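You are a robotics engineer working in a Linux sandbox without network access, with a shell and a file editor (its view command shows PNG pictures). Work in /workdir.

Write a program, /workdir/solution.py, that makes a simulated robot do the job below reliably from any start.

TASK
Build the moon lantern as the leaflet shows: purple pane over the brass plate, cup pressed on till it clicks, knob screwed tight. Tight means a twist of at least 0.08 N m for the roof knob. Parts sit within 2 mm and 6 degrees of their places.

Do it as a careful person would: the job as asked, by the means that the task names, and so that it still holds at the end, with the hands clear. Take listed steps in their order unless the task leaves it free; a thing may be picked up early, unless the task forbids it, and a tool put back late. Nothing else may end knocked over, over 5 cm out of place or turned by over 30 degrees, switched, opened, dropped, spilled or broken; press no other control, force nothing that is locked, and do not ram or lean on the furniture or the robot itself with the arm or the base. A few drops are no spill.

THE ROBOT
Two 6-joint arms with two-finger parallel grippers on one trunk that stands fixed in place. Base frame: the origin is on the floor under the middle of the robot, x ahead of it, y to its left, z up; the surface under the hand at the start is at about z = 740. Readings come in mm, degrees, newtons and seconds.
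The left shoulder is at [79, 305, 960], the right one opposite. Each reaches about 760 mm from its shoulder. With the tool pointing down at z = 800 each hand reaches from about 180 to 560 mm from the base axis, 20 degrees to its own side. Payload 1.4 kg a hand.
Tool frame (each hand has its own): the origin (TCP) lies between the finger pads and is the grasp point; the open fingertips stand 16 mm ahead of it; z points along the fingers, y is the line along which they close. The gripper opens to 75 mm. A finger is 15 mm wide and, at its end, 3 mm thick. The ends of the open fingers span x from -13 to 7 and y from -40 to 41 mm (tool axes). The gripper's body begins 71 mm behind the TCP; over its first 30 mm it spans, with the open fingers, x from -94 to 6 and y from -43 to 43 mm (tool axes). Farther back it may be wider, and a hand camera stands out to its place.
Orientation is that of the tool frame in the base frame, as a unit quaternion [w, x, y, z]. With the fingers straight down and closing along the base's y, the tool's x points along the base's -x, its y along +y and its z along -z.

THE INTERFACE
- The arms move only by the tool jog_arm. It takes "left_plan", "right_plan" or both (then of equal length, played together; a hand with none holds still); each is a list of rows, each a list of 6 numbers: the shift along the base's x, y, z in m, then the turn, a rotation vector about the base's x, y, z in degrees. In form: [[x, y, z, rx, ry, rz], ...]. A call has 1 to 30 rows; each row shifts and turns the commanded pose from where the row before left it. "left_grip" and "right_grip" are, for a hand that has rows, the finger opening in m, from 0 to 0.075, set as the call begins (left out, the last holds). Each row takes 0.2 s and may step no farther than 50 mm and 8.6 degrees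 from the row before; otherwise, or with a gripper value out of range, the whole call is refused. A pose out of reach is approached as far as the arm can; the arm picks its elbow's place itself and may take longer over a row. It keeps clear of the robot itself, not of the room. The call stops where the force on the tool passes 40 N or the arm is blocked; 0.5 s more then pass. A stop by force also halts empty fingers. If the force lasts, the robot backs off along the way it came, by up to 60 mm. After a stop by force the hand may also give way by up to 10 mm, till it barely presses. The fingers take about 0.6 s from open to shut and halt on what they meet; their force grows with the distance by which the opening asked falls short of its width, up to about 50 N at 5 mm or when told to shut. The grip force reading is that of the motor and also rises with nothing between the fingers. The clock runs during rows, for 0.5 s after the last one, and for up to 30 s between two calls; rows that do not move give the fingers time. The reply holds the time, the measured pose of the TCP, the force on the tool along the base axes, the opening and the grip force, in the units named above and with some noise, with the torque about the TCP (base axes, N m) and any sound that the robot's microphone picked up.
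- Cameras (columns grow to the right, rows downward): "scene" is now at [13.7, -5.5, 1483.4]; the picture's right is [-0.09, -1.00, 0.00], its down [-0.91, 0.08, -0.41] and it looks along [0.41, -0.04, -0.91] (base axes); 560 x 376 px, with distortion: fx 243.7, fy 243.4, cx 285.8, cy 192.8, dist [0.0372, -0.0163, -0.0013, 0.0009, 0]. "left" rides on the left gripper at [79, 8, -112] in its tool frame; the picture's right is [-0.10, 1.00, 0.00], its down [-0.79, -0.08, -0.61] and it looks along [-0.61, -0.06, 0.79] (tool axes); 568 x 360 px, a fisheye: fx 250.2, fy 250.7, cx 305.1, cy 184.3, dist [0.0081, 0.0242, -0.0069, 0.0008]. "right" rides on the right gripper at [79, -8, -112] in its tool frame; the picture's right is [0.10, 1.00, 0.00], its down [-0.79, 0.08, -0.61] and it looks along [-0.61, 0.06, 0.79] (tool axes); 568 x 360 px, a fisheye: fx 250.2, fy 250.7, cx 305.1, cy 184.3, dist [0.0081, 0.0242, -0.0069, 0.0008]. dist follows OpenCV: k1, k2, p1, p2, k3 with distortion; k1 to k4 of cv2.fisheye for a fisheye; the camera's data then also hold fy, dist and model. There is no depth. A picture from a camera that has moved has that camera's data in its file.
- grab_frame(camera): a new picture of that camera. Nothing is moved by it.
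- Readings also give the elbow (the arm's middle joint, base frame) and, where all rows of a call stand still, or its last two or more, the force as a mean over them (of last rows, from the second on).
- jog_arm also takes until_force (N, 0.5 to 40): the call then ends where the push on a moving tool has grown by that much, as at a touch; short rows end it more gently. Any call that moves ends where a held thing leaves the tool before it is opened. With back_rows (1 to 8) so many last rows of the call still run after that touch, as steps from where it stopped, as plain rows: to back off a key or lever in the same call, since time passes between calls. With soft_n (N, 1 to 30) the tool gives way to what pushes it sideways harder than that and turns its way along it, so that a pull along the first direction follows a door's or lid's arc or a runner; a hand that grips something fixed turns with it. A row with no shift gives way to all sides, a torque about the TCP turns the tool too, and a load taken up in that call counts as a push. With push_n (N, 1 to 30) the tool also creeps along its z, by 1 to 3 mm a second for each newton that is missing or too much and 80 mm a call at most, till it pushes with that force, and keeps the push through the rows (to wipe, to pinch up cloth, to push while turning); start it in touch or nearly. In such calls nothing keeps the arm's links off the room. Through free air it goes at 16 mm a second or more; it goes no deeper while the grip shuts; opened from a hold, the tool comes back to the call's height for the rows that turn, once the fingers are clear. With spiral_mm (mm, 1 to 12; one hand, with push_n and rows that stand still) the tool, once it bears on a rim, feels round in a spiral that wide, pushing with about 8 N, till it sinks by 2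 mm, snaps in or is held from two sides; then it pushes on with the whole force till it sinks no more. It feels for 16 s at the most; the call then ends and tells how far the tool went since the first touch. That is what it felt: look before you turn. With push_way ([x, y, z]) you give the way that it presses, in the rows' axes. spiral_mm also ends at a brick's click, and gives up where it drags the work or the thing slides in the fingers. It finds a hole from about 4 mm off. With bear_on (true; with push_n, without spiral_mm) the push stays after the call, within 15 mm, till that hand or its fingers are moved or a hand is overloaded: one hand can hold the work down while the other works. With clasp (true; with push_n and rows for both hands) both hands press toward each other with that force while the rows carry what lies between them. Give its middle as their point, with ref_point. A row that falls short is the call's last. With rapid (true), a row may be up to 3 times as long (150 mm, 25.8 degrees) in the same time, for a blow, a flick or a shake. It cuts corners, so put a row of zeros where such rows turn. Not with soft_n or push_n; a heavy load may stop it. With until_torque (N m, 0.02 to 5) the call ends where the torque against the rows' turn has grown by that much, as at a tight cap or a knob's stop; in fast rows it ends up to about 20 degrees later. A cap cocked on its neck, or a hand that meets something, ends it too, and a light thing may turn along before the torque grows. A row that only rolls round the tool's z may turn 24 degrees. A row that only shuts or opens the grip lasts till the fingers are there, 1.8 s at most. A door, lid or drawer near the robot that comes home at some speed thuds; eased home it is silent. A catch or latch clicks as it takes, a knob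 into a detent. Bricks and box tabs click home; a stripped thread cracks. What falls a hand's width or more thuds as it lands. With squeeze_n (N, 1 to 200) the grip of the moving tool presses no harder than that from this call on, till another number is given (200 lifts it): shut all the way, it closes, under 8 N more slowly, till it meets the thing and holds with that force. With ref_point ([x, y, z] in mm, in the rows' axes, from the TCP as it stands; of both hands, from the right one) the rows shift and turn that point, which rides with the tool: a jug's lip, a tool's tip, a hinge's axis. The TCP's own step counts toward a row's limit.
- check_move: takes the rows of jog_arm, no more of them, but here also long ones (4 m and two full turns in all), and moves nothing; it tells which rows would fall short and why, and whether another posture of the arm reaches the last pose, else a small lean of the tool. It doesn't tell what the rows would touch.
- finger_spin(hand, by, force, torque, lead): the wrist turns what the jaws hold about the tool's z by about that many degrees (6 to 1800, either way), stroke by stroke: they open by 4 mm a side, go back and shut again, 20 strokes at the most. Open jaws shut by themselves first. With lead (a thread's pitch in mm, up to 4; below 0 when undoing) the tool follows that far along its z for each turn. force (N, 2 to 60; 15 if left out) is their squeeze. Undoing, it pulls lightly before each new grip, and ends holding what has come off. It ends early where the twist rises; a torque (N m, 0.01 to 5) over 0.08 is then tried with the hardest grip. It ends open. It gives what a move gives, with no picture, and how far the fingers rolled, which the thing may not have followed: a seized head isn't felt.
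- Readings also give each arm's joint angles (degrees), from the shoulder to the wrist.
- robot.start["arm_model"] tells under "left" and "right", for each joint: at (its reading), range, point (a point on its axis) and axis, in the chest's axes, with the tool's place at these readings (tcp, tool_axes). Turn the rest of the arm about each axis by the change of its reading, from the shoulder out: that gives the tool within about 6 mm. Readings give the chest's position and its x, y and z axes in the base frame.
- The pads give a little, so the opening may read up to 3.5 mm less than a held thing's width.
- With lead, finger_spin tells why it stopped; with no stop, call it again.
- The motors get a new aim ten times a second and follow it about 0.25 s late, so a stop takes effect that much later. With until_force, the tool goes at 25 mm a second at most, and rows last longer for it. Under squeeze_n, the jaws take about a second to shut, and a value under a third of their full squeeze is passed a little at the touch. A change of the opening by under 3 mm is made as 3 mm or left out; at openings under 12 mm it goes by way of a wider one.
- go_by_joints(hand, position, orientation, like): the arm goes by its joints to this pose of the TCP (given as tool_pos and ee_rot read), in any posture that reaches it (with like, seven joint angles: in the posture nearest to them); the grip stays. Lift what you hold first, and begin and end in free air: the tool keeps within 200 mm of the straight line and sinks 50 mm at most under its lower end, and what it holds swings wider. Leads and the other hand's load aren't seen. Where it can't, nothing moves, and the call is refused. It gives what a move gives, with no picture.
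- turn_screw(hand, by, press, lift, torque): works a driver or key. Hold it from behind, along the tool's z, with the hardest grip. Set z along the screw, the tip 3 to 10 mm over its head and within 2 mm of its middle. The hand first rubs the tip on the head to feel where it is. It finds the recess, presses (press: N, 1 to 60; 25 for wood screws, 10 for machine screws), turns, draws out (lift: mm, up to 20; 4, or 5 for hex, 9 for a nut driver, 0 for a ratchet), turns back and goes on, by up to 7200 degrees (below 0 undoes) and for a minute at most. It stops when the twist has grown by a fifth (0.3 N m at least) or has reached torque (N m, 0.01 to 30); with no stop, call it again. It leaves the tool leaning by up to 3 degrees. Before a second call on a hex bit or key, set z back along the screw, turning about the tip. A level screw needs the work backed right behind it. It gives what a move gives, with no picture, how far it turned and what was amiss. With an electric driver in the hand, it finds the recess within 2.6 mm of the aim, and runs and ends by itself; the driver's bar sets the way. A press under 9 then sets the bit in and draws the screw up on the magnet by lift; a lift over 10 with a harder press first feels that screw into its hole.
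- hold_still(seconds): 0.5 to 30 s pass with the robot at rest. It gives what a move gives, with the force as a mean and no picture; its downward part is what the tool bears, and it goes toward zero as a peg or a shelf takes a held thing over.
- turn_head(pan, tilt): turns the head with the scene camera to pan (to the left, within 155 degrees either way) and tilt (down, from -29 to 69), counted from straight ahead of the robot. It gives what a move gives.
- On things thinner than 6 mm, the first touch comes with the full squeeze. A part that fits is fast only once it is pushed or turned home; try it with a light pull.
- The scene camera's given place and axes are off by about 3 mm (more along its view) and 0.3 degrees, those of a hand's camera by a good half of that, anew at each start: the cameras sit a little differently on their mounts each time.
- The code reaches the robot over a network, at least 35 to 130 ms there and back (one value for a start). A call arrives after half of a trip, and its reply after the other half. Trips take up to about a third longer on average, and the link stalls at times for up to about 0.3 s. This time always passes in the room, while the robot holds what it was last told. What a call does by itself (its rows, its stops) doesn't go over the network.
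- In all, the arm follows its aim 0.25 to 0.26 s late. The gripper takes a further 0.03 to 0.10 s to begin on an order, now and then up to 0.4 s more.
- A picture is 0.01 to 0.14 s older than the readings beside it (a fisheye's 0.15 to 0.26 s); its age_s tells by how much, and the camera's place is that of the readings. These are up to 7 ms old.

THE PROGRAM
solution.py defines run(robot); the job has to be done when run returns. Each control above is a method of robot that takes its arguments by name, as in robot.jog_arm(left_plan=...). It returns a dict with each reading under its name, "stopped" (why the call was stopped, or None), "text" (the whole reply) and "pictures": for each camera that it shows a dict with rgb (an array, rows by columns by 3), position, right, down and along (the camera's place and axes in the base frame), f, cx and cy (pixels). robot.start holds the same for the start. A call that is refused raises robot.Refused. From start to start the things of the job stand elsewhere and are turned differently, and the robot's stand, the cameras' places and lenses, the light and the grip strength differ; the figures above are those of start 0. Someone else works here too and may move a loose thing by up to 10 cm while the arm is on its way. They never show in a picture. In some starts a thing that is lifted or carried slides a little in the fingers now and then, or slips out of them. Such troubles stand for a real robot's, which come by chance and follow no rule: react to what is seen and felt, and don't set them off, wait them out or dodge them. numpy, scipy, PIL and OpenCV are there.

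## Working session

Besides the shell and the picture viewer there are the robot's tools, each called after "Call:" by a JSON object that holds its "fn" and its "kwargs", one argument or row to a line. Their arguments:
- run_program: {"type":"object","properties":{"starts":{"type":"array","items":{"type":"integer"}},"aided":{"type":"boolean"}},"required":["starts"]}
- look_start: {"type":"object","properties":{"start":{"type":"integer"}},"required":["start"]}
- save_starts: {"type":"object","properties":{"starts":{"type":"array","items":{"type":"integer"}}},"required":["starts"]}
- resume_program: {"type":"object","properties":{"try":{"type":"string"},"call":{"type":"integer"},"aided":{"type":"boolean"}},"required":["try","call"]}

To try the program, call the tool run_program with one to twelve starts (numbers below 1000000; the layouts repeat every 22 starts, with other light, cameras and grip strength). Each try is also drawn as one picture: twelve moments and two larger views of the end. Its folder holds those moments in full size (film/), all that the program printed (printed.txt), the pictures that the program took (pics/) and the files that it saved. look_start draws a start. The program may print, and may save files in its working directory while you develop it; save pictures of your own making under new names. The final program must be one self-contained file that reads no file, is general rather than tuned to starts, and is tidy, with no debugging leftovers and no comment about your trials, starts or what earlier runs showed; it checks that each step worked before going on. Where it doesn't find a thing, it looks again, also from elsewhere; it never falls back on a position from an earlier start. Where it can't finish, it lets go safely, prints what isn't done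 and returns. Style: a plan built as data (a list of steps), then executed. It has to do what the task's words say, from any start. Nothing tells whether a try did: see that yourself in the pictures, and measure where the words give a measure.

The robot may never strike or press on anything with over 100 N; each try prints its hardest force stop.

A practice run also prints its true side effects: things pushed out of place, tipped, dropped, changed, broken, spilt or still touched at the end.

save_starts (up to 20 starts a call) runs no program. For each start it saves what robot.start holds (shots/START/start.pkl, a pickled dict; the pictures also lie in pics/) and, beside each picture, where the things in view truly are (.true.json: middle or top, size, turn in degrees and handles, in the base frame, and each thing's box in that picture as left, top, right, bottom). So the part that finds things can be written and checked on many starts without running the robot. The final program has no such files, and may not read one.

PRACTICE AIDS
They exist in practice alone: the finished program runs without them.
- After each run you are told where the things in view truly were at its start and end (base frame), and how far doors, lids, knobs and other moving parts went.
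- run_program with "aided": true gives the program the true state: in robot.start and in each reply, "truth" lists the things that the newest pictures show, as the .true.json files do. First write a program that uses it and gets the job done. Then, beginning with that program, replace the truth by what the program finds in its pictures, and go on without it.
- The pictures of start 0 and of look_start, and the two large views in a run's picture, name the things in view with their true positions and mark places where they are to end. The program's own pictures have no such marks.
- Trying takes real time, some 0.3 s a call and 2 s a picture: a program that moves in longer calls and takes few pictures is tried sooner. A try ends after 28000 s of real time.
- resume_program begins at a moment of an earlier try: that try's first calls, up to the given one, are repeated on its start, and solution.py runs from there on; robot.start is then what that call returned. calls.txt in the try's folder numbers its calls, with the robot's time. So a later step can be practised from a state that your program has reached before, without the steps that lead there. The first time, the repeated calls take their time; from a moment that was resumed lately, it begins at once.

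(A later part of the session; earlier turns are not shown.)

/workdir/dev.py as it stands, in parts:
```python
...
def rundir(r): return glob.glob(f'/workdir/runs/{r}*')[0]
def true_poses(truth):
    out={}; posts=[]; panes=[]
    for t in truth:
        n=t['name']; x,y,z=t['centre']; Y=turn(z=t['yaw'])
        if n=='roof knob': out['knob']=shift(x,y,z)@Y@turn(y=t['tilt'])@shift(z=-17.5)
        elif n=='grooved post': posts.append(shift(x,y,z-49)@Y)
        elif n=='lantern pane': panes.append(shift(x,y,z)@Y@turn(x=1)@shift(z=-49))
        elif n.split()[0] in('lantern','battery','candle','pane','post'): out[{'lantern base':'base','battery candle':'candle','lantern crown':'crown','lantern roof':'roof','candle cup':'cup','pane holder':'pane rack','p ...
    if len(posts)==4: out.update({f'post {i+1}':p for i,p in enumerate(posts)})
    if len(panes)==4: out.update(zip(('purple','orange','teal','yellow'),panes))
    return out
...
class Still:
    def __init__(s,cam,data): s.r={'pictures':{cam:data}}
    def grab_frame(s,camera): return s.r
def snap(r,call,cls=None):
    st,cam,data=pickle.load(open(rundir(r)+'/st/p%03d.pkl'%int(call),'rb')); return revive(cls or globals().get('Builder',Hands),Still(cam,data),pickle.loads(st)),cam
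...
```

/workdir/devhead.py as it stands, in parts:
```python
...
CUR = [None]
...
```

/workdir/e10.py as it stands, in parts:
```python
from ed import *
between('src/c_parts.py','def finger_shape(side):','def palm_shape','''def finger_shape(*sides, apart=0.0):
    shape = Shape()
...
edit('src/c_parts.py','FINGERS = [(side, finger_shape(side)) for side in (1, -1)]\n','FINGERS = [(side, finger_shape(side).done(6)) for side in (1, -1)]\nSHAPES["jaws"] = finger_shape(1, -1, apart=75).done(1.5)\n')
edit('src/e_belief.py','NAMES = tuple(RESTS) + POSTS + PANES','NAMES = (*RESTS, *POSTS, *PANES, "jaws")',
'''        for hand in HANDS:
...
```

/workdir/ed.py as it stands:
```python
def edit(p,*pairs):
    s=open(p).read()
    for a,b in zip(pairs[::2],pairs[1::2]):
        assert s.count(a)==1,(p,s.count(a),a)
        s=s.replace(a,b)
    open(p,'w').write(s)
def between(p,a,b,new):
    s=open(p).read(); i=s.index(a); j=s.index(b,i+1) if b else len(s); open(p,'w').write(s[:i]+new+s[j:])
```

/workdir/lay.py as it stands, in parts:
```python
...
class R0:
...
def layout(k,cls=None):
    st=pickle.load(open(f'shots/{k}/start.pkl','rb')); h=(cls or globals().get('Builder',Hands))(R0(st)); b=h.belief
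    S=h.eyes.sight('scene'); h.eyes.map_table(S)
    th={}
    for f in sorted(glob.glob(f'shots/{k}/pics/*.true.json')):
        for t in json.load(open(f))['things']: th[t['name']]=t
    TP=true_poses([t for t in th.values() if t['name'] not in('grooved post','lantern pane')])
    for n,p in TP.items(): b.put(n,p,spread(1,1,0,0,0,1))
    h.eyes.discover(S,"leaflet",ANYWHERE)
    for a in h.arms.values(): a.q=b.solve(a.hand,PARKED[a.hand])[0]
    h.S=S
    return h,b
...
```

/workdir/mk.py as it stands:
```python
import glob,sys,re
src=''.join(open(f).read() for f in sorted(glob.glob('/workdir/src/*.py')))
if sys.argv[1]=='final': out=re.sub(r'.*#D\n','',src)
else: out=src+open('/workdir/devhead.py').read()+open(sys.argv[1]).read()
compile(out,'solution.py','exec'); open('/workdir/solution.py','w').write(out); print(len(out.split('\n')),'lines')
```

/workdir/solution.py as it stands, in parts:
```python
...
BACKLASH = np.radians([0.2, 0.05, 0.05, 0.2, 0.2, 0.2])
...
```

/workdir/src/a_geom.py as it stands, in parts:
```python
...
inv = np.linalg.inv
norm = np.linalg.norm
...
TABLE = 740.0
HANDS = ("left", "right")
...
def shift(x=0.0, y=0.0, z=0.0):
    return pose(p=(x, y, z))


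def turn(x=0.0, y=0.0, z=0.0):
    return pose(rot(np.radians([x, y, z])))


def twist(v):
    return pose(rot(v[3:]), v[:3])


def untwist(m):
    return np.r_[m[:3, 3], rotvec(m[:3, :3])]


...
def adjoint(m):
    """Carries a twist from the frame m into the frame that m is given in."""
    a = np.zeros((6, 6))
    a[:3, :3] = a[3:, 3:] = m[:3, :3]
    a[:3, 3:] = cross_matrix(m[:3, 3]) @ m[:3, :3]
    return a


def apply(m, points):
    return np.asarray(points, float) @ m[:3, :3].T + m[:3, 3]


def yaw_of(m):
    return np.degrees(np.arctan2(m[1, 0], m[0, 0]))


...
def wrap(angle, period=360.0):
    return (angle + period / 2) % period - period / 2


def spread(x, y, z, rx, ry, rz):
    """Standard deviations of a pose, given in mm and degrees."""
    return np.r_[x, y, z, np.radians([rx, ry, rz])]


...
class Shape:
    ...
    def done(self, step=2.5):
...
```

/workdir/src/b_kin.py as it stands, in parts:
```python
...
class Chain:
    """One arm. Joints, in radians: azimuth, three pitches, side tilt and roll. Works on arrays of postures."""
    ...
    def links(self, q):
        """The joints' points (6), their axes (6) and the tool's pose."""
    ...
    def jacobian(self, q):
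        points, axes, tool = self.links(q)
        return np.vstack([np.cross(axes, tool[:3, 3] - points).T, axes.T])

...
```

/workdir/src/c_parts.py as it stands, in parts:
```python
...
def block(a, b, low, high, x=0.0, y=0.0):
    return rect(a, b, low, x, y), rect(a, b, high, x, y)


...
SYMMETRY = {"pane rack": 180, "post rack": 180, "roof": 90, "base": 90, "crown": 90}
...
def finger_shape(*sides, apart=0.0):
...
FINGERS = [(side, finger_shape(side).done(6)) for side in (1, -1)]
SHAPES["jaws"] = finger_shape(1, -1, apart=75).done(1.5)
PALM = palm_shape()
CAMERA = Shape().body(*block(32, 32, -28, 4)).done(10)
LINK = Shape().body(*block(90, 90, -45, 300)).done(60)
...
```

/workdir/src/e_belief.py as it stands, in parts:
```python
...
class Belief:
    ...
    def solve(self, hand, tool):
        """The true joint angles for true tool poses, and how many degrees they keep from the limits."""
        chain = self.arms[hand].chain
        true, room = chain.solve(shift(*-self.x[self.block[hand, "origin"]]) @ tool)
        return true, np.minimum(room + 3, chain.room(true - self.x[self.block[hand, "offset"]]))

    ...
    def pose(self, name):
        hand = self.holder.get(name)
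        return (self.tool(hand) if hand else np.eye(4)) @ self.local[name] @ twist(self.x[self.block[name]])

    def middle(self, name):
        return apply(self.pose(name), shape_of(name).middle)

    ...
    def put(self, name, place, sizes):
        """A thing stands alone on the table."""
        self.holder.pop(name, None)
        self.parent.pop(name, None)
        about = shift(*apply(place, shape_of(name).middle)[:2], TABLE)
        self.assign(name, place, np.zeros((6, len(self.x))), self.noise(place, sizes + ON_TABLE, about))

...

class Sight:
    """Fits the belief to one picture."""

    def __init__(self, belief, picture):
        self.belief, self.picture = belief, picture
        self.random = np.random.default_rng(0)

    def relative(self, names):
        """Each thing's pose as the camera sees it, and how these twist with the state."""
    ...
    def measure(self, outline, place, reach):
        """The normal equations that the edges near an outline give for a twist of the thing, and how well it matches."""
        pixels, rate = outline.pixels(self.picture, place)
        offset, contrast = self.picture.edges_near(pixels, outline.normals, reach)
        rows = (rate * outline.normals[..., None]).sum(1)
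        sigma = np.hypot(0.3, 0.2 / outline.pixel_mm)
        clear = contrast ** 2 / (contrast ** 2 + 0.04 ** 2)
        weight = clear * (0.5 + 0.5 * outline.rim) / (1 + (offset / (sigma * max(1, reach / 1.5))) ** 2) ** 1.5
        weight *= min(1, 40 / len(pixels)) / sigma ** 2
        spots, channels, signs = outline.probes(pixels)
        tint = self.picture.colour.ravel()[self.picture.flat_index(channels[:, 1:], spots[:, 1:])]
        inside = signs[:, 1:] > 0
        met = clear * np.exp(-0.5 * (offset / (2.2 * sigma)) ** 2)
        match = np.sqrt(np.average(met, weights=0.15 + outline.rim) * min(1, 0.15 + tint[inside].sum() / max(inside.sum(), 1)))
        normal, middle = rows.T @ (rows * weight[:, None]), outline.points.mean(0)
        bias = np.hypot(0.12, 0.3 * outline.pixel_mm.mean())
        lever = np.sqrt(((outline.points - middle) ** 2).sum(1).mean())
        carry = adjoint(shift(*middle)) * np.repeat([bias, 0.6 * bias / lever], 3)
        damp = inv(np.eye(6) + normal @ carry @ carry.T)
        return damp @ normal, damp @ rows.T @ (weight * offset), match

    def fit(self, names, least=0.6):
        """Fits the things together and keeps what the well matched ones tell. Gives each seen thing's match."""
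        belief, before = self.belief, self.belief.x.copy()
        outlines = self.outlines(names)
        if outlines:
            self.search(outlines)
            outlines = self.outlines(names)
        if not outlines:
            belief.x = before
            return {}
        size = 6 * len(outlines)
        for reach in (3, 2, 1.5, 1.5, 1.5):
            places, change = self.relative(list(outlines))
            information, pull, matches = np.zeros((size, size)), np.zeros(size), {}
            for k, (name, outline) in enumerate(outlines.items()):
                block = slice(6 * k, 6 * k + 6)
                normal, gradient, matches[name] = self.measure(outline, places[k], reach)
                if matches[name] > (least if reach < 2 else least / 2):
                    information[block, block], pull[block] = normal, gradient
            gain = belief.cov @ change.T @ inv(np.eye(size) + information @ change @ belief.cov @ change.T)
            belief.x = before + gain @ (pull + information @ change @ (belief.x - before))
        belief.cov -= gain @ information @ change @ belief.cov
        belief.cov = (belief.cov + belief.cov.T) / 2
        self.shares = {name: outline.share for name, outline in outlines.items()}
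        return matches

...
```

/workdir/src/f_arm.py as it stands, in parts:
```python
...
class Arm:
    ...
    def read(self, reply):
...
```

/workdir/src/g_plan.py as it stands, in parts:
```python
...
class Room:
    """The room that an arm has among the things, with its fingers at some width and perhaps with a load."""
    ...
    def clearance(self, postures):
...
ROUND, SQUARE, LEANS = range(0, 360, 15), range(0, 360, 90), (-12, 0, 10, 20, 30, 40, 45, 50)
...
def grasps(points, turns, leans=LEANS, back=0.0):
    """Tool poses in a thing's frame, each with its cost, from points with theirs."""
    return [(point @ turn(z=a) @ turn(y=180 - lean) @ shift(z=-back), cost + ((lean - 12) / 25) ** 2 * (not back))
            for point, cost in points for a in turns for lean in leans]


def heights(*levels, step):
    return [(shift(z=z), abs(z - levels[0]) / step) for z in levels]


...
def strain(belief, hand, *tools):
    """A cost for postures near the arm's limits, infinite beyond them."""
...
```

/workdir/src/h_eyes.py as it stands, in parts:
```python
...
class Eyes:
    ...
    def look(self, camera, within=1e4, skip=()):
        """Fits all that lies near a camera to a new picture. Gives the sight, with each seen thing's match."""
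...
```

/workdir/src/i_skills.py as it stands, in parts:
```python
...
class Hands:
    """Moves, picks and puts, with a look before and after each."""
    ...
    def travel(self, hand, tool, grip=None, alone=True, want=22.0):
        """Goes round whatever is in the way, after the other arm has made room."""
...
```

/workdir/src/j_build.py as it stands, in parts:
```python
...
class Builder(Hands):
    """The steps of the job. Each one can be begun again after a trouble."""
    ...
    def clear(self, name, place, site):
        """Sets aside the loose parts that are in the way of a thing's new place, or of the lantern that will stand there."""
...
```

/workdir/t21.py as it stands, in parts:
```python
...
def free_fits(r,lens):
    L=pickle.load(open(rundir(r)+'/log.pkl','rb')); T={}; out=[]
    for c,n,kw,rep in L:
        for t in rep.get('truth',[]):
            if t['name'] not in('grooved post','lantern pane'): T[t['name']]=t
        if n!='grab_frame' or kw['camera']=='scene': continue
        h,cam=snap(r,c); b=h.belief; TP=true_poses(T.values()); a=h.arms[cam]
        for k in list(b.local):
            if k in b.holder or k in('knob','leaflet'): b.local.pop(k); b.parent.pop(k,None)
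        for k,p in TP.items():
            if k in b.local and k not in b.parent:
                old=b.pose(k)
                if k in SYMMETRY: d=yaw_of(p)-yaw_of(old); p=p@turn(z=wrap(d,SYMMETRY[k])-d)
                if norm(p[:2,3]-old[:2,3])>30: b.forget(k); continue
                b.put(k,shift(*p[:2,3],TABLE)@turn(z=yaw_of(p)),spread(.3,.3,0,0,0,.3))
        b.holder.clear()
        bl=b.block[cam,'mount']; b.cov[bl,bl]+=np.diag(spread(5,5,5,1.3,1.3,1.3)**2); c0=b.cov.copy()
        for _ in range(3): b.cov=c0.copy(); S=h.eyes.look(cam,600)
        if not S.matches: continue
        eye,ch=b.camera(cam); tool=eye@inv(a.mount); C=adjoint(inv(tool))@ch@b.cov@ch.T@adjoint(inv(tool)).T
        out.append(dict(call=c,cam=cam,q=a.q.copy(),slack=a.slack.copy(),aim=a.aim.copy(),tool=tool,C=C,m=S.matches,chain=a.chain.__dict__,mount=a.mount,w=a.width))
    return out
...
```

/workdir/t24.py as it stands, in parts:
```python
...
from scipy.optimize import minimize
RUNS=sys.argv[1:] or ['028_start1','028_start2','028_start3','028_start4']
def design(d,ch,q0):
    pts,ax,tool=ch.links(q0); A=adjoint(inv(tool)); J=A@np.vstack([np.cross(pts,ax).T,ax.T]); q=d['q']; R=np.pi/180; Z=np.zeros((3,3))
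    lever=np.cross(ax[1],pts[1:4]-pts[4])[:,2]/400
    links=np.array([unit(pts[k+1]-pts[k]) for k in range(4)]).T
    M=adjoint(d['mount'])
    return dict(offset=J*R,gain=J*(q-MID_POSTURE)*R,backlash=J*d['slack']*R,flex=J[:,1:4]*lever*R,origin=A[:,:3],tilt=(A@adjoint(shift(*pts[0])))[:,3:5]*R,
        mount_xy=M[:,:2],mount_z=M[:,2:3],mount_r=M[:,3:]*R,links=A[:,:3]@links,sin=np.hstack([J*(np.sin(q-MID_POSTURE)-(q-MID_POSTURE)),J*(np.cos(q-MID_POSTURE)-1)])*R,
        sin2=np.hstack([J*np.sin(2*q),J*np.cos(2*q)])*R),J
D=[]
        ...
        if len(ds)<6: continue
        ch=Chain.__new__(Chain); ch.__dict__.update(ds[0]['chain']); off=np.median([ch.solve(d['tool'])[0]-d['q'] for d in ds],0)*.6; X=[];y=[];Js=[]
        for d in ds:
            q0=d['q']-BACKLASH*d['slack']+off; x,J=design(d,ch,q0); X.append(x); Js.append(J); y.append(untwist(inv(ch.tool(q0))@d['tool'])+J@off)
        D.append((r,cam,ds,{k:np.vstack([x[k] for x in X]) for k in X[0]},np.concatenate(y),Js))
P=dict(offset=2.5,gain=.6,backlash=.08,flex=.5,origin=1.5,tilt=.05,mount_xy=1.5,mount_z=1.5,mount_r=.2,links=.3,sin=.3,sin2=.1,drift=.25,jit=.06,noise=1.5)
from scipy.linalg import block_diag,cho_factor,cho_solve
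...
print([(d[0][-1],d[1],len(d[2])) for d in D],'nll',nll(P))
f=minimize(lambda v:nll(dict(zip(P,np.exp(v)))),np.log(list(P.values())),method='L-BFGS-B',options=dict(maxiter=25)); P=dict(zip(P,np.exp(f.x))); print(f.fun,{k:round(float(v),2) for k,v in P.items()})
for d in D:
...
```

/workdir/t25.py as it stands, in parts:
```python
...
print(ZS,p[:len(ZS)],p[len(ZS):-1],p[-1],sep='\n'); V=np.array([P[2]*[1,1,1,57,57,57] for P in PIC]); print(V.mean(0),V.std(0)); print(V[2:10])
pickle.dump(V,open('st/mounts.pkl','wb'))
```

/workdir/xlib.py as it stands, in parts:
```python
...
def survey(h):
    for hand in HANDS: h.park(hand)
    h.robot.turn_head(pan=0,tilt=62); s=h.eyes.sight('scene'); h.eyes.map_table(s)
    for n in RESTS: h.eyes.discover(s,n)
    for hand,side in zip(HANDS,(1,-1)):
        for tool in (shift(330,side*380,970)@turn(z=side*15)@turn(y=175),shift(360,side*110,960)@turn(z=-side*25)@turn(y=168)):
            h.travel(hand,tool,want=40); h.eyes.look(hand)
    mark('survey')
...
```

View /workdir/v/a.png

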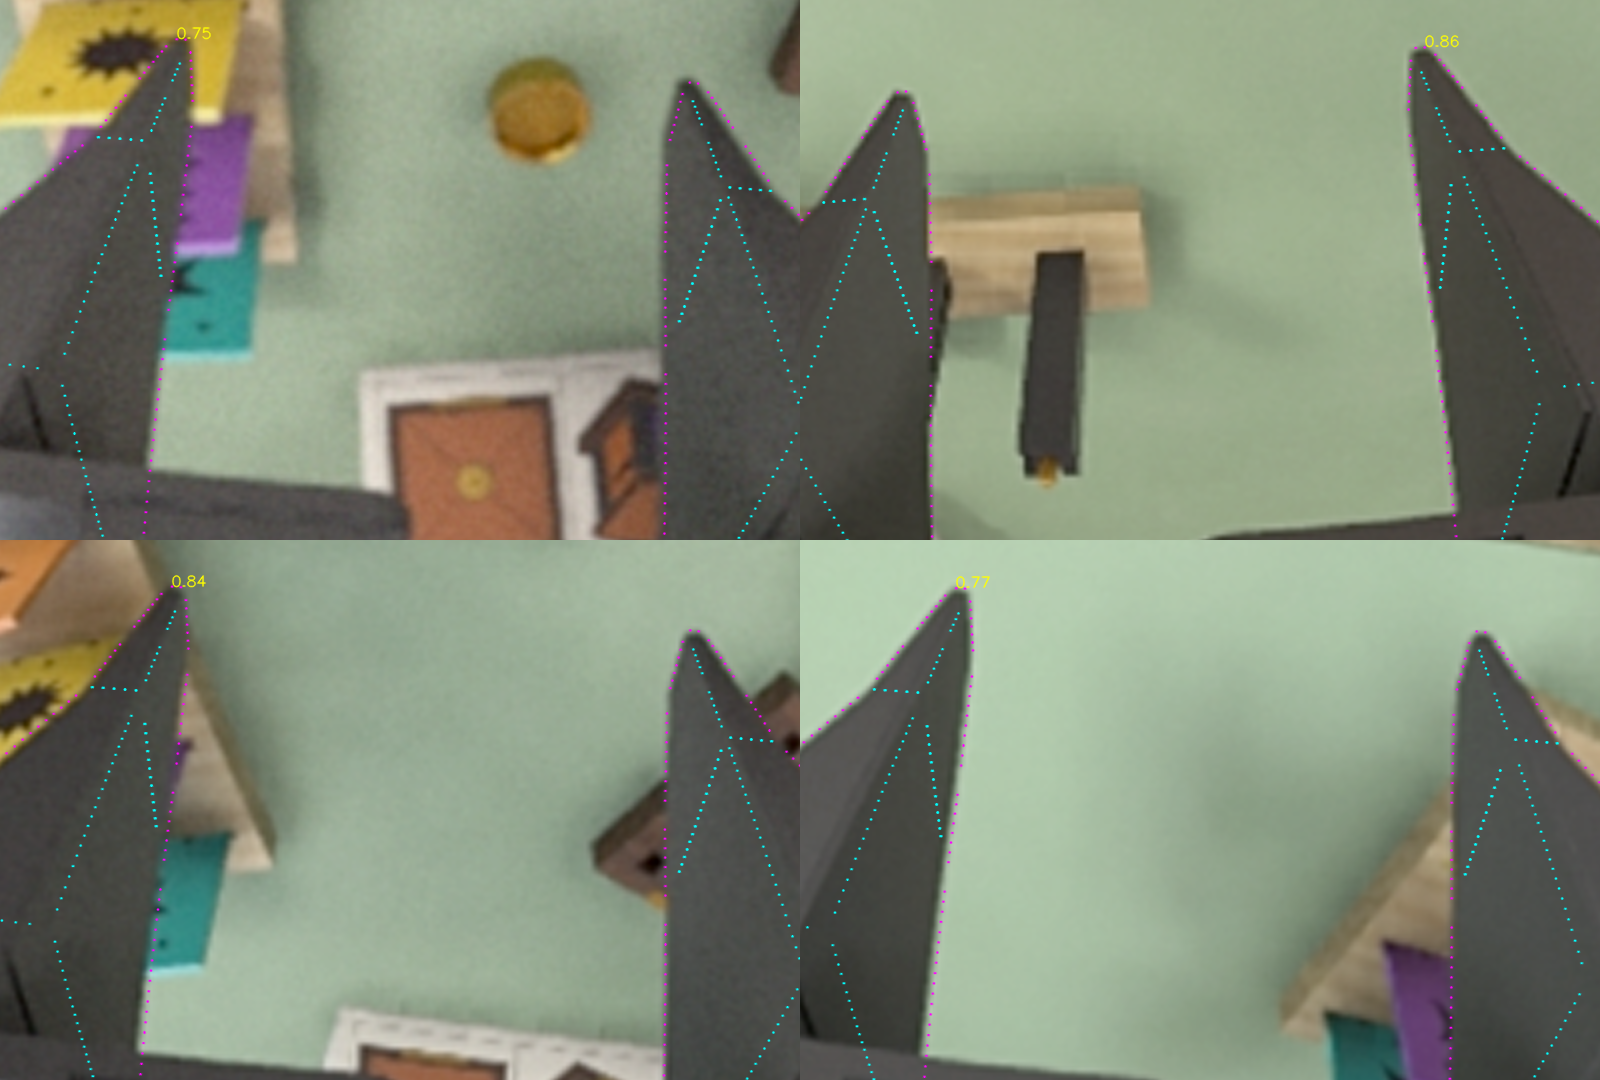

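```bash
cd /workdir && python - <<'EOF'
from ed import *
edit('src/e_belief.py','for reach in (3, 2, 1.5, 1.5, 1.5):','for reach in REACHES:','max(1, reach / 1.5)','max(1, reach / SOFT)','class Sight:','REACHES, SOFT = (3, 2, 1.5, 1.5, 1.5), 1.5\n\n\nclass Sight:')
EOF
cat > t26.py <<'EOF'
from dev import *
import dev
from lay import R0
V=pickle.load(open('st/mounts.pkl','rb')); ST=[pickle.load(open(f'shots/{k}/start.pkl','rb')) for k in range(22)]
def bench(r,calls):
    L=pickle.load(open(rundir(r)+'/log.pkl','rb')); T={}; out=[]
    for c,n,kw,rep in L:
        for t in rep.get('truth',[]):
            if t['name'] not in('grooved post','lantern pane'): T[t['name']]=t
        if n!='grab_frame' or kw['camera']=='scene' or c not in calls: continue
        h,cam=snap(r,c); b=h.belief; TP=true_poses(T.values())
        for k in list(b.local):
            if k in b.holder or k in('knob','leaflet'): b.local.pop(k); b.parent.pop(k,None)
        for k,p in TP.items():
            if k in b.local and k not in b.parent:
                old=b.pose(k)
                if k in SYMMETRY: d=yaw_of(p)-yaw_of(old); p=p@turn(z=wrap(d,SYMMETRY[k])-d)
                b.put(k,shift(*p[:2,3],TABLE)@turn(z=yaw_of(p)),spread(.3,.3,0,0,0,.3))
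        b.holder.clear(); bl=b.block[cam,'mount']; b.cov[bl,bl]+=np.diag(spread(5,5,5,1.3,1.3,1.3)**2)
        out.append(np.mean(list(h.eyes.look(cam,420).matches.values())))
    return np.array(out)
for a in sys.argv[1:]:
    dev.REACHES,dev.SOFT=eval(a); D=[]; t=time.time()
    for k,st in enumerate(ST):
        b=Hands(R0(st)).belief
        for i,c in enumerate(HANDS): D.append(b.x[b.block[c,'mount']][2]-V[2*k+i,2])
    m=bench('028_start3',range(135)); print(a,np.std(D).round(2),np.sort(np.abs(D))[-4:],m.mean().round(3),np.sort(m)[:5],'%.0fs'%(time.time()-t),flush=True)
EOF
(python t26.py "(3,2,1.5,1.5,1.5),1.5" "(4,4,3,3,2,2,1.5,1.5),1.5" "(4,4,3,3,2,2,1.5,1.5),1.0" > o1.txt &); python t26.py "(6,5,4,3,3,2,2,1.5,1.5),1.5" "(6,6,4,4,3,3,2,2,1.5,1.5),1.0" "(3,3,3,2,2,2,1.5,1.5),1.0"; sleep 3; cat o1.txt
```

```text
(6,5,4,3,3,2,2,1.5,1.5),1.5 0.93 [0.96 2.04 2.21 4.86] 0.76 [0.56 0.62 0.65 0.69 0.69] 19s
(6,6,4,4,3,3,2,2,1.5,1.5),1.0 0.92 [0.97 2.22 2.26 4.74] 0.761 [0.56 0.57 0.65 0.66 0.69] 23s
(3,3,3,2,2,2,1.5,1.5),1.0 0.93 [1.   2.24 2.26 4.74] 0.763 [0.61 0.62 0.65 0.65 0.69] 22s
(3,2,1.5,1.5,1.5),1.5 1.09 [2.26 2.4  3.38 4.84] 0.749 [0.53 0.54 0.62 0.63 0.65] 19s
(4,4,3,3,2,2,1.5,1.5),1.5 0.97 [1.77 2.09 2.21 4.86] 0.761 [0.61 0.62 0.64 0.64 0.69] 21s
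(4,4,3,3,2,2,1.5,1.5),1.0 0.93 [0.98 2.24 2.26 4.74] 0.765 [0.61 0.62 0.65 0.68 0.69] 23s
```

```bash
cd /workdir && python - <<'EOF'
from ed import *
edit('src/c_parts.py','''SHAPES["jaws"] = finger_shape(1, -1, apart=75).done(1.5)\n''','''SHAPES["jaws"] = finger_shape(1, -1, apart=75).done(1.5)\nSHAPES["jaws"].sharp[:] = False\n''')
EOF
python t26.py "(4,4,3,3,2,2,1.5,1.5),1.0"
python - <<'EOF'
from ed import *
edit('/workdir/src/e_belief.py','for reach in REACHES:','for reach in (4, 4, 3, 3, 2, 2, 1.5, 1.5):','(sigma * max(1, reach / SOFT))','(sigma * reach)','REACHES, SOFT = (3, 2, 1.5, 1.5, 1.5), 1.5\n\n\n','')
EOF
cat > x9.py <<'EOF'
exec(open('/workdir/xlib.py').read())
def main(robot):
    h=CUR[0]=Builder(robot); h.survey(0); b=h.belief; rng=np.random.default_rng(1)
    V=np.array([g for back in (70,110,170) for g,_ in grasps(heights(0,step=1),ROUND,(-10,0,15,30,45),back)])
    for hand in HANDS:
        n=0
        for t in range(300):
            name=rng.choice(['base','crown','roof','post rack','pane rack']); tools=shift(*b.middle(name))@V; ok=np.flatnonzero(strain(b,hand,tools)<1.6)
            if not len(ok): continue
            tool=tools[rng.choice(ok)]
            if Room(b,hand,75,other=False).clearance(b.solve(hand,tool[None])[0])[0]<28: continue
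            try: h.travel(hand,tool,want=36)
            except Trouble: continue
            h.eyes.look(hand); n+=1
            if n==20: break
EOF
python mk.py x9.py
```

```text
(4,4,3,3,2,2,1.5,1.5),1.0 0.91 [1.08 2.32 2.33 4.61] 0.765 [0.61 0.62 0.65 0.68 0.69] 19s
2220 lines
```

Call:
{"fn": "run_program", "kwargs": {
  "starts": [3,5,6,7],
  "aided": true
}}

```text
start 3: the program ran to its end; ended at 235 s after 99 calls; force stops 0; side effects: none; picture: runs/029_start3/film.png
truly, at the start (base frame, mm): lantern base middle [540.0, 86.0, 754.0], turned 179.0 degrees; battery candle middle [567.0, 241.0, 771.0], turned -177.0 degrees; grooved post middle [467.0, 409.0, 809.0], turned -91.0 degrees; grooved post middle [465.0, 349.0, 809.0], turned -1.0 degrees; grooved post middle [464.0, 289.0, 809.0], turned -91.0 degrees; grooved post middle [463.0, 229.0, 809.0], turned -1.0 degrees; lantern pane middle [431.0, -274.0, 797.0], turned -88.0 degrees; lantern pane middle [319.0, -277.0, 797.0], turned -88.0 degrees; lantern pane middle [487.0, -272.0, 797.0], turned -88.0 degrees; lantern pane middle [375.0, -275.0, 797.0], turned -88.0 degrees; lantern crown middle [350.0, 185.0, 746.0], turned -94.0 degrees; lantern roof middle [481.0, -99.0, 773.0], turned 78.0 degrees; candle cup middle [319.0, 13.0, 750.0], turned 9.0 degrees; roof knob middle [306.0, 418.0, 754.0], turned -100.0 degrees; pane holder middle [405.0, -274.0, 752.0], turned -88.0 degrees; post holder middle [465.0, 319.0, 750.0], turned -91.0 degrees
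truly, at the end (base frame, mm): lantern base middle [508.0, 41.0, 754.0], turned -177.0 degrees; battery candle middle [567.0, 241.0, 771.0], turned -177.0 degrees; grooved post middle [467.0, 409.0, 809.0], turned -91.0 degrees; grooved post middle [465.0, 349.0, 809.0], turned -1.0 degrees; grooved post middle [464.0, 289.0, 809.0], turned -91.0 degrees; grooved post middle [463.0, 229.0, 809.0], turned -1.0 degrees; lantern pane middle [431.0, -274.0, 797.0], turned -88.0 degrees; lantern pane middle [319.0, -277.0, 797.0], turned -88.0 degrees; lantern pane middle [487.0, -272.0, 797.0], turned -88.0 degrees; lantern pane middle [375.0, -275.0, 797.0], turned -88.0 degrees; lantern crown middle [350.0, 185.0, 746.0], turned -94.0 degrees; lantern roof middle [481.0, -99.0, 773.0], turned 78.0 degrees; candle cup middle [319.0, 13.0, 750.0], turned 9.0 degrees; roof knob middle [306.0, 418.0, 754.0], turned -100.0 degrees; pane holder middle [405.0, -274.0, 752.0], turned -88.0 degrees; leaflet middle [729.0, 75.0, 873.0], turned -87.0 degrees

start 5: the program ran to its end; ended at 215 s after 95 calls; force stops 0; side effects: none; picture: runs/029_start5/film.png
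truly, at the start (base frame, mm): lantern base middle [534.0, 98.0, 754.0], turned 167.0 degrees; battery candle middle [340.0, 394.0, 771.0], turned 120.0 degrees; grooved post middle [614.0, 472.0, 809.0], turned -91.0 degrees; grooved post middle [613.0, 412.0, 809.0], turned -1.0 degrees; grooved post middle [612.0, 352.0, 809.0], turned -91.0 degrees; grooved post middle [611.0, 292.0, 809.0], turned -1.0 degrees; lantern pane middle [537.0, -253.0, 797.0], turned -89.0 degrees; lantern pane middle [425.0, -254.0, 797.0], turned -89.0 degrees; lantern pane middle [593.0, -252.0, 797.0], turned -89.0 degrees; lantern pane middle [481.0, -253.0, 797.0], turned -89.0 degrees; lantern crown middle [427.0, 264.0, 746.0], turned -80.0 degrees; lantern roof middle [482.0, -105.0, 773.0], turned -93.0 degrees; candle cup middle [381.0, 74.0, 750.0], turned -76.0 degrees; roof knob middle [497.0, 563.0, 754.0], turned -29.0 degrees; pane holder middle [511.0, -253.0, 752.0], turned -89.0 degrees; post holder middle [613.0, 382.0, 750.0], turned -91.0 degrees
truly, at the end (base frame, mm): lantern base middle [534.0, 98.0, 754.0], turned 167.0 degrees; battery candle middle [340.0, 394.0, 771.0], turned 120.0 degrees; grooved post middle [614.0, 472.0, 809.0], turned -91.0 degrees; grooved post middle [613.0, 412.0, 809.0], turned -1.0 degrees; grooved post middle [612.0, 352.0, 809.0], turned -91.0 degrees; grooved post middle [611.0, 292.0, 809.0], turned -1.0 degrees; lantern pane middle [537.0, -253.0, 797.0], turned -89.0 degrees; lantern pane middle [425.0, -254.0, 797.0], turned -89.0 degrees; lantern pane middle [593.0, -252.0, 797.0], turned -89.0 degrees; lantern pane middle [481.0, -253.0, 797.0], turned -89.0 degrees; lantern crown middle [488.0, 336.0, 746.0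], turned -81.0 degrees; lantern roof middle [482.0, -105.0, 773.0], turned -93.0 degrees; candle cup middle [381.0, 74.0, 750.0], turned -76.0 degrees; roof knob middle [497.0, 563.0, 754.0], turned -29.0 degrees; pane holder middle [511.0, -253.0, 752.0], turned -89.0 degrees

start 6: the program ran to its end; ended at 231 s after 98 calls; force stops 0; side effects: none; picture: runs/029_start6/film.png
truly, at the start (base frame, mm): lantern base middle [486.0, 122.0, 754.0], turned 61.0 degrees; battery candle middle [359.0, 499.0, 771.0], turned 10.0 degrees; grooved post middle [550.0, 503.0, 809.0], turned -87.0 degrees; grooved post middle [553.0, 443.0, 809.0], turned 3.0 degrees; grooved post middle [556.0, 383.0, 809.0], turned -87.0 degrees; grooved post middle [560.0, 323.0, 809.0], turned 3.0 degrees; lantern pane middle [466.0, -198.0, 797.0], turned -70.0 degrees; lantern pane middle [361.0, -236.0, 797.0], turned -70.0 degrees; lantern pane middle [519.0, -179.0, 797.0], turned -70.0 degrees; lantern pane middle [413.0, -217.0, 797.0], turned -70.0 degrees; lantern crown middle [372.0, 373.0, 746.0], turned 24.0 degrees; lantern roof middle [312.0, 149.0, 773.0], turned -164.0 degrees; candle cup middle [316.0, -36.0, 750.0], turned 4.0 degrees; roof knob middle [332.0, 588.0, 754.0], turned 5.0 degrees; pane holder middle [442.0, -207.0, 752.0], turned -70.0 degrees; post holder middle [555.0, 413.0, 750.0], turned -87.0 degrees
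truly, at the end (base frame, mm): lantern base middle [486.0, 122.0, 754.0], turned 61.0 degrees; battery candle middle [359.0, 499.0, 771.0], turned 10.0 degrees; grooved post middle [550.0, 503.0, 809.0], turned -87.0 degrees; grooved post middle [553.0, 443.0, 809.0], turned 3.0 degrees; grooved post middle [556.0, 383.0, 809.0], turned -87.0 degrees; grooved post middle [560.0, 323.0, 809.0], turned 3.0 degrees; lantern pane middle [466.0, -198.0, 797.0], turned -70.0 degrees; lantern pane middle [361.0, -236.0, 797.0], turned -70.0 degrees; lantern pane middle [519.0, -179.0, 797.0], turned -70.0 degrees; lantern pane middle [413.0, -217.0, 797.0], turned -70.0 degrees; lantern crown middle [372.0, 373.0, 746.0], turned 24.0 degrees; lantern roof middle [312.0, 149.0, 773.0], turned -164.0 degrees; candle cup middle [316.0, -36.0, 750.0], turned 4.0 degrees; roof knob middle [332.0, 588.0, 754.0], turned 5.0 degrees; pane holder middle [442.0, -207.0, 752.0], turned -70.0 degrees

start 7: the program ran to its end; ended at 249 s after 100 calls; force stops 0; side effects: none; picture: runs/029_start7/film.png
truly, at the start (base frame, mm): lantern base middle [504.0, 79.0, 754.0], turned 93.0 degrees; battery candle middle [587.0, 227.0, 771.0], turned 26.0 degrees; grooved post middle [491.0, 389.0, 809.0], turned -101.0 degrees; grooved post middle [479.0, 330.0, 809.0], turned -11.0 degrees; grooved post middle [468.0, 271.0, 809.0], turned -101.0 degrees; grooved post middle [456.0, 212.0, 809.0], turned -11.0 degrees; lantern pane middle [602.0, -302.0, 797.0], turned -98.0 degrees; lantern pane middle [491.0, -287.0, 797.0], turned -98.0 degrees; lantern pane middle [658.0, -309.0, 797.0], turned -98.0 degrees; lantern pane middle [547.0, -295.0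, 797.0], turned -98.0 degrees; lantern crown middle [521.0, 573.0, 746.0], turned 42.0 degrees; lantern roof middle [477.0, -140.0, 773.0], turned -79.0 degrees; candle cup middle [637.0, -81.0, 750.0], turned -22.0 degrees; roof knob middle [654.0, 359.0, 754.0], turned 40.0 degrees; post holder middle [473.0, 300.0, 750.0], turned -101.0 degrees; pane holder middle [576.0, -299.0, 752.0], turned -98.0 degrees
truly, at the end (base frame, mm): lantern base middle [504.0, 79.0, 754.0], turned 93.0 degrees; battery candle middle [587.0, 227.0, 771.0], turned 26.0 degrees; grooved post middle [491.0, 389.0, 809.0], turned -101.0 degrees; grooved post middle [479.0, 330.0, 809.0], turned -11.0 degrees; grooved post middle [468.0, 271.0, 809.0], turned -101.0 degrees; grooved post middle [456.0, 212.0, 809.0], turned -11.0 degrees; lantern pane middle [602.0, -302.0, 797.0], turned -98.0 degrees; lantern pane middle [491.0, -287.0, 797.0], turned -98.0 degrees; lantern pane middle [658.0, -309.0, 797.0], turned -98.0 degrees; lantern pane middle [547.0, -295.0, 797.0], turned -98.0 degrees; lantern crown middle [521.0, 573.0, 746.0], turned 42.0 degrees; lantern roof middle [477.0, -140.0, 773.0], turned -79.0 degrees; candle cup middle [637.0, -81.0, 750.0], turned -22.0 degrees; roof knob middle [654.0, 359.0, 754.0], turned 40.0 degrees; pane holder middle [576.0, -299.0, 752.0], turned -98.0 degrees; leaflet middle [832.0, 53.0, 873.0], turned -95.0 degrees
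```

```bash
cd /workdir; grep -c low runs/029*/notes.txt; (python t21.py 029_start3 029_start5 &) ; python t21.py 029_start6 029_start7; sleep 6
python - <<'EOF'
from ed import *
edit('t24.py',"        ch=Chain.__new__","        hb=Hands(R0(pickle.load(open('shots/%s/start.pkl'%r.split('start')[1],'rb')))).belief; mt=twist(hb.x[hb.block[cam,'mount']])\n        for d in ds: d['tool']=d['tool']@d['mount']@inv(mt)@inv(d['mount'])\n        ch=Chain.__new__","from dev import *","from dev import *\nfrom lay import R0","mount_xy=1.5,mount_z=1.5","mount_xy=.5,mount_z=.5")
EOF
python t24.py 029_start3 029_start5 029_start6 029_start7
```

```text
runs/029_start3/notes.txt:37
runs/029_start5/notes.txt:26
runs/029_start6/notes.txt:13
runs/029_start7/notes.txt:14
[('3', 'left', 22), ('3', 'right', 19), ('5', 'left', 16), ('5', 'right', 18), ('6', 'left', 19), ('6', 'right', 17), ('7', 'left', 21), ('7', 'right', 21)] nll -1562.838227138028
-1936.873316809404 {'offset': 1.16, 'gain': 0.17, 'backlash': 0.15, 'flex': 0.51, 'origin': 4.55, 'tilt': 0.64, 'mount_xy': 0.18, 'mount_z': 1.56, 'mount_r': 0.09, 'links': 1.03, 'sin': 0.01, 'sin2': 0.03, 'drift': 0.06, 'jit': 0.05, 'noise': 1.2}
029_start3 left offset[0.1,1.3,-0.5,-2.9,1.1,0.8] gain[-0.1,0.1,-0.0,-0.1,-0.3,-0.0] backlash[0.2,0.0,0.0,0.2,0.1,0.1] flex[0.3,0.0,0.1] origin[-14.0,1.9,0.6] tilt[0.1,-1.4] mount_xy[0.0,0.1] mount_z[-1.2] links[-0.5,-0.9,-0.0,-1.2]
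029_start3 right offset[-0.0,-0.2,0.0,0.1,-0.7,-2.6] gain[-0.0,0.1,-0.0,-0.2,-0.1,0.0] backlash[0.2,0.1,0.0,0.1,0.1,0.1] flex[0.2,0.2,0.5] origin[-0.5,-0.4,-3.1] tilt[-0.1,-0.5] mount_xy[0.0,0.1] mount_z[-1.2] links[0.3,1.5,-0.2,-0.7]
029_start5 left offset[0.4,0.1,-0.0,-0.8,1.8,2.3] gain[0.2,0.1,0.0,-0.2,-0.2,-0.0] backlash[0.1,0.0,0.0,0.2,0.1,0.1] flex[0.5,0.3,0.3] origin[-5.0,1.9,-1.4] tilt[-0.1,-1.0] mount_xy[0.1,0.1] mount_z[-0.8] links[0.6,0.6,0.3,-0.3]
029_start5 right offset[0.2,0.1,0.3,0.6,1.4,-2.9] gain[-0.1,0.1,0.0,-0.1,-0.1,0.0] backlash[0.2,0.0,0.0,0.1,0.1,0.2] flex[0.4,0.1,0.3] origin[1.4,3.5,-0.4] tilt[0.1,-0.6] mount_xy[0.1,0.0] mount_z[-1.9] links[0.2,1.0,0.9,-0.1]
029_start6 left offset[0.3,0.2,0.3,-1.5,0.8,0.5] gain[0.0,0.1,-0.0,-0.1,-0.1,0.0] backlash[0.2,0.1,0.1,0.2,0.2,0.2] flex[0.4,0.3,0.2] origin[-6.4,0.7,-1.5] tilt[-0.0,-1.1] mount_xy[-0.0,0.0] mount_z[-1.1] links[0.3,0.9,1.1,-0.7]
029_start6 right offset[-0.1,-0.2,0.7,-0.6,-1.1,-1.1] gain[0.0,0.1,-0.0,-0.0,-0.3,-0.1] backlash[0.2,0.0,0.1,0.2,0.2,0.2] flex[0.4,0.2,0.1] origin[-0.2,-1.4,-1.0] tilt[0.0,-0.7] mount_xy[0.1,0.1] mount_z[-1.9] links[0.1,0.5,0.6,-0.2]
029_start7 left offset[0.1,0.2,-0.3,-1.0,0.5,0.7] gain[0.1,0.1,-0.0,-0.2,-0.1,0.1] backlash[0.2,0.1,0.0,0.2,0.1,0.1] flex[0.2,0.2,0.4] origin[-4.4,-0.1,-2.8] tilt[0.1,-0.5] mount_xy[0.0,0.1] mount_z[-2.1] links[-0.4,0.4,-0.5,-1.4]
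029_start7 right offset[-0.3,0.4,0.3,3.0,-0.9,1.6] gain[0.2,0.1,0.0,-0.1,-0.2,-0.0] backlash[0.1,0.0,0.0,0.2,0.2,0.2] flex[0.3,0.1,0.4] origin[10.7,-4.0,-2.1] tilt[-0.2,-0.8] mount_xy[0.0,0.0] mount_z[-1.5] links[0.1,1.3,0.6,0.3]
```

```bash
cd /workdir && python - <<'EOF'
from ed import *
edit('t24.py',"        sin2=np.hstack([J*np.sin(2*q),J*np.cos(2*q)])*R),J","""        lead=J*(q-d['aim']),tcp_base=np.vstack([Z,tool[:3,:3].T])*R,tcp_tool=np.vstack([Z,np.eye(3)])*R,tcp_shift=np.vstack([np.eye(3),Z]),tcp_axes=(J*np.repeat([0,1],3)[:,None])[:,[0,3,4]]*R,
        pos_axes=(J*np.repeat([1,0],3)[:,None])[:,[1,2]]*R,wflex=J[:,3:5]*R*np.cross(ax[3:5],pts[3:5]-apply(tool,[-40,0,-90]))[:,2]/150),J""","sin2=.1,","lead=.1,tcp_base=.3,tcp_tool=.3,tcp_shift=.5,tcp_axes=.3,pos_axes=.2,wflex=.2,","q0=d['q']-BACKLASH*d['slack']+off","q0=d['q']+off","maxiter=25","maxiter=40")
EOF
python t24.py 029_start3 029_start5 029_start6 029_start7
```

```text
[('3', 'left', 22), ('3', 'right', 19), ('5', 'left', 16), ('5', 'right', 18), ('6', 'left', 19), ('6', 'right', 17), ('7', 'left', 21), ('7', 'right', 21)] nll -1650.5298008343761
-2057.637254549466 {'offset': 1.16, 'gain': 0.01, 'backlash': 0.02, 'flex': 0.43, 'origin': 4.37, 'tilt': 0.62, 'mount_xy': 0.01, 'mount_z': 1.3, 'mount_r': 0.01, 'links': 0.97, 'sin': 0.01, 'lead': 0.28, 'tcp_base': 0.0, 'tcp_tool': 0.09, 'tcp_shift': 0.01, 'tcp_axes': 0.15, 'pos_axes': 0.02, 'wflex': 0.88, 'drift': 0.05, 'jit': 0.03, 'noise': 1.21}
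029_start3 left offset[0.2,1.1,-0.5,-2.9,1.0,1.0] flex[0.3,0.1,0.0] origin[-13.5,1.4,1.2] tilt[0.1,-1.2] mount_z[-0.8] links[-0.4,-0.8,-0.0,-1.3] lead[0.7,0.0,-0.0,0.1,0.3,0.1] tcp_axes[0.1,-0.1,-0.0] wflex[0.3,1.1]
029_start3 right offset[-0.1,-0.1,0.3,-0.2,-0.8,-2.6] flex[0.3,0.0,0.0] origin[-0.5,-0.0,-2.5] tilt[-0.1,-0.6] mount_z[-1.3] links[0.1,1.5,-0.3,-0.2] lead[0.7,0.1,-0.2,-0.3,0.5,0.1] tcp_axes[0.1,0.0,0.1] wflex[0.8,0.7]
029_start5 left offset[0.4,0.3,0.1,-1.0,1.8,2.2] flex[0.5,0.1,0.0] origin[-5.2,1.9,-0.0] tilt[-0.1,-1.0] mount_z[-0.3] links[0.6,0.6,0.3,-0.3] lead[0.5,-0.0,0.0,-0.0,0.2,0.0] tcp_axes[-0.1,-0.0,0.1] wflex[0.6,1.7]
029_start5 right offset[0.1,-0.0,0.4,0.3,1.3,-2.9] flex[0.4,0.0,0.0] origin[1.5,3.7,0.3] tilt[0.1,-0.5] mount_z[-1.7] links[0.1,1.2,0.7,-0.1] lead[0.4,0.0,0.0,0.1,0.1,-0.1] tcp_axes[0.0,0.0,0.2] wflex[0.6,0.7]
029_start6 left offset[0.3,-0.1,0.4,-1.6,0.9,0.5] flex[0.7,0.1,0.0] origin[-6.6,1.0,-1.5] tilt[-0.0,-1.1] mount_z[-0.7] links[0.2,0.9,1.0,-0.8] lead[0.3,-0.1,0.0,0.1,0.3,-0.2] tcp_axes[0.0,0.1,-0.1] wflex[0.4,0.3]
029_start6 right offset[-0.1,-0.1,0.7,-0.7,-1.3,-1.2] flex[0.4,0.1,0.0] origin[-0.5,-2.1,0.0] tilt[-0.0,-0.8] mount_z[-1.4] links[0.2,0.6,0.7,-0.2] lead[0.6,0.1,0.1,-0.0,0.0,0.0] tcp_axes[-0.1,0.0,0.1] wflex[0.1,1.2]
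029_start7 left offset[0.1,0.1,-0.2,-1.2,0.4,0.7] flex[0.3,0.0,0.0] origin[-5.6,-0.0,-2.4] tilt[0.1,-0.6] mount_z[-1.9] links[-0.3,0.3,-0.3,-1.0] lead[0.5,0.1,-0.0,-0.1,0.2,0.0] tcp_axes[0.0,0.1,0.0] wflex[0.7,0.8]
029_start7 right offset[-0.2,0.8,0.3,2.8,-0.8,1.8] flex[0.2,-0.1,0.0] origin[9.0,-4.5,-1.5] tilt[-0.1,-0.9] mount_z[-1.0] links[0.4,1.2,0.9,0.2] lead[0.3,-0.0,-0.1,-0.1,0.2,0.3] tcp_axes[0.2,0.1,-0.0] wflex[0.5,1.0]
```

```bash
cd /workdir && cat > t27.py <<'EOF'
from dev import *
from lay import R0
from scipy.optimize import minimize
from scipy.linalg import block_diag,cho_factor,cho_solve
RUNS=['029_start3','029_start5','029_start6','029_start7']; MODE=sys.argv[1]; R=np.pi/180
def design(d,ch,q0,Jref):
    pts,ax,tool=ch.links(q0); A=adjoint(inv(tool)); J=A@np.vstack([np.cross(pts,ax).T,ax.T]); q=d['q']
    lever=np.cross(ax[1:5],pts[1:5]-apply(tool,[-40,0,-90]))[:,2]/[400,400,150,150]; M=adjoint(d['mount']); S=A@adjoint(shift(*pts[0])); O=(J-A[:,:3]@Jref)*R
    own=dict(offset=O[:,:3],woffset=O[:,3:],flex=J[:,1:5]*lever*R,origin=A[:,:3],tiltx=S[:,3:4]*R,tilty=S[:,4:5]*R,mount=M[:,:3],mount_r=M[:,3:]*R)
    common=dict(flex=own['flex'],origin=A[:,:3]*[1,ch.side,1],tilt=S[:,3:5]*R*[ch.side,1],mount=M[:,1:3],lead=J*np.clip(q-d['aim'],-.5*R,.5*R),offset=O*[ch.side,1,1,1,ch.side,ch.side])
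    return own,common,J
D=[]
for r in RUNS:
    o=pickle.load(open('st/ff_%s.pkl'%r,'rb')); h=Hands(R0(pickle.load(open('shots/%s/start.pkl'%r.split('start')[1],'rb')))); hb=h.belief
    for cam in HANDS:
        ds=[d for d in o if d['cam']==cam and np.mean(list(d['m'].values()))>.72 and np.sqrt(np.trace(d['C'][:3,:3]))<1.3]
        mt=twist(hb.x[hb.block[cam,'mount']]); ch=h.arms[cam].chain
        for d in ds: d['tool']=d['tool']@d['mount']@inv(mt)@inv(d['mount'])
        Jref=ch.jacobian(h.arms[cam].q if MODE=='start' else np.radians(eval(MODE))*[ch.side,1,1,1,1,1])[:3]
        off=np.median([ch.solve(d['tool'])[0]-d['q'] for d in ds],0)*.6; X=[];Y=[];y=[];Js=[]
        for d in ds:
            q0=d['q']+off; x,c,J=design(d,ch,q0,Jref); X.append(x); Y.append(c); Js.append(J); y.append(untwist(inv(ch.tool(q0))@d['tool'])+J@off)
        D.append((r,cam,ds,{k:np.vstack([x[k] for x in X]) for k in X[0]},np.concatenate(y),Js,np.vstack([np.hstack(list(c.values())) for c in Y])))
P=dict(offset=.5,woffset=2,flex=.2,origin=2,tiltx=.1,tilty=.3,mount=.5,mount_r=.1,drift=.1,jit=.04,noise=1.2)
def K(d,P):
    r,cam,ds,X,y,Js,_=d; Q=np.array([x['q'] for x in ds]); dist=norm(Q[:,None]-Q[None],axis=2); JJ=np.vstack(Js); JJ=JJ@JJ.T*R**2
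    return sum(X[k]@X[k].T*P[k]**2 for k in X)+JJ*np.kron(P['drift']**2*np.exp(-dist/.8)+P['jit']**2*np.eye(len(ds)),np.ones((6,6)))+block_diag(*[x['C'] for x in ds])*P['noise']**2
def nll(P,full=0):
    t=0; N=np.eye(D[0][6].shape[1])/9; g=0
    for d in D:
        c=cho_factor(K(d,P)); a=cho_solve(c,d[4]); t+=.5*d[4]@a+np.log(np.diag(c[0])).sum(); N=N+d[6].T@cho_solve(c,d[6]); g=g+d[6].T@a
    m=np.linalg.solve(N,g)
    return (m,np.sqrt(np.diag(inv(N)))) if full else t-.5*g@m+.5*np.linalg.slogdet(N)[1]
f=minimize(lambda v:nll(dict(zip(P,np.exp(v)))),np.log(list(P.values())),method='L-BFGS-B',options=dict(maxiter=25)); P=dict(zip(P,np.exp(f.x))); print(MODE,round(f.fun),{k:round(float(v),2) for k,v in P.items()})
m,s=nll(P,1); i=0
for k,v in c.items(): print('  ',k,m[i:i+v.shape[1]],'+-',s[i:i+v.shape[1]]); i+=v.shape[1]
EOF
python t27.py start; python t27.py "[-20,35,95,50,0,0]"
```

```text
start -2153 {'offset': 0.15, 'woffset': 1.42, 'flex': 0.12, 'origin': 2.57, 'tiltx': 0.02, 'tilty': 0.23, 'mount': 0.11, 'mount_r': 0.09, 'drift': 0.05, 'jit': 0.03, 'noise': 1.33}
   flex [ 0.44 -0.23  0.51  0.76] +- [0.09 0.21 0.09 0.13]
   origin [-1.19  0.85 -3.18] +- [0.98 0.9  1.02]
   tilt [ 0.04 -0.8 ] +- [0.03 0.09]
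   mount [ 1.07 -1.93] +- [0.26 0.21]
   lead [ 0.68  0.06  0.01 -0.05  0.33  0.13] +- [0.05 0.03 0.04 0.05 0.05 0.07]
   offset [ 0.18  0.22  0.26 -0.53  0.64  1.19] +- [0.06 0.14 0.16 0.5  0.49 0.5 ]
[-20,35,95,50,0,0] -2158 {'offset': 0.14, 'woffset': 1.42, 'flex': 0.12, 'origin': 1.96, 'tiltx': 0.02, 'tilty': 0.22, 'mount': 0.08, 'mount_r': 0.08, 'drift': 0.05, 'jit': 0.03, 'noise': 1.33}
   flex [ 0.44 -0.19  0.5   0.76] +- [0.09 0.23 0.1  0.13]
   origin [-1.98  0.4  -3.31] +- [0.96 0.72 0.87]
   tilt [ 0.05 -0.8 ] +- [0.03 0.09]
   mount [ 1.08 -1.94] +- [0.26 0.21]
   lead [ 0.68  0.06  0.01 -0.05  0.33  0.13] +- [0.05 0.03 0.04 0.05 0.05 0.07]
   offset [ 0.18  0.21  0.24 -0.53  0.64  1.19] +- [0.05 0.14 0.16 0.5  0.5  0.5 ]
```

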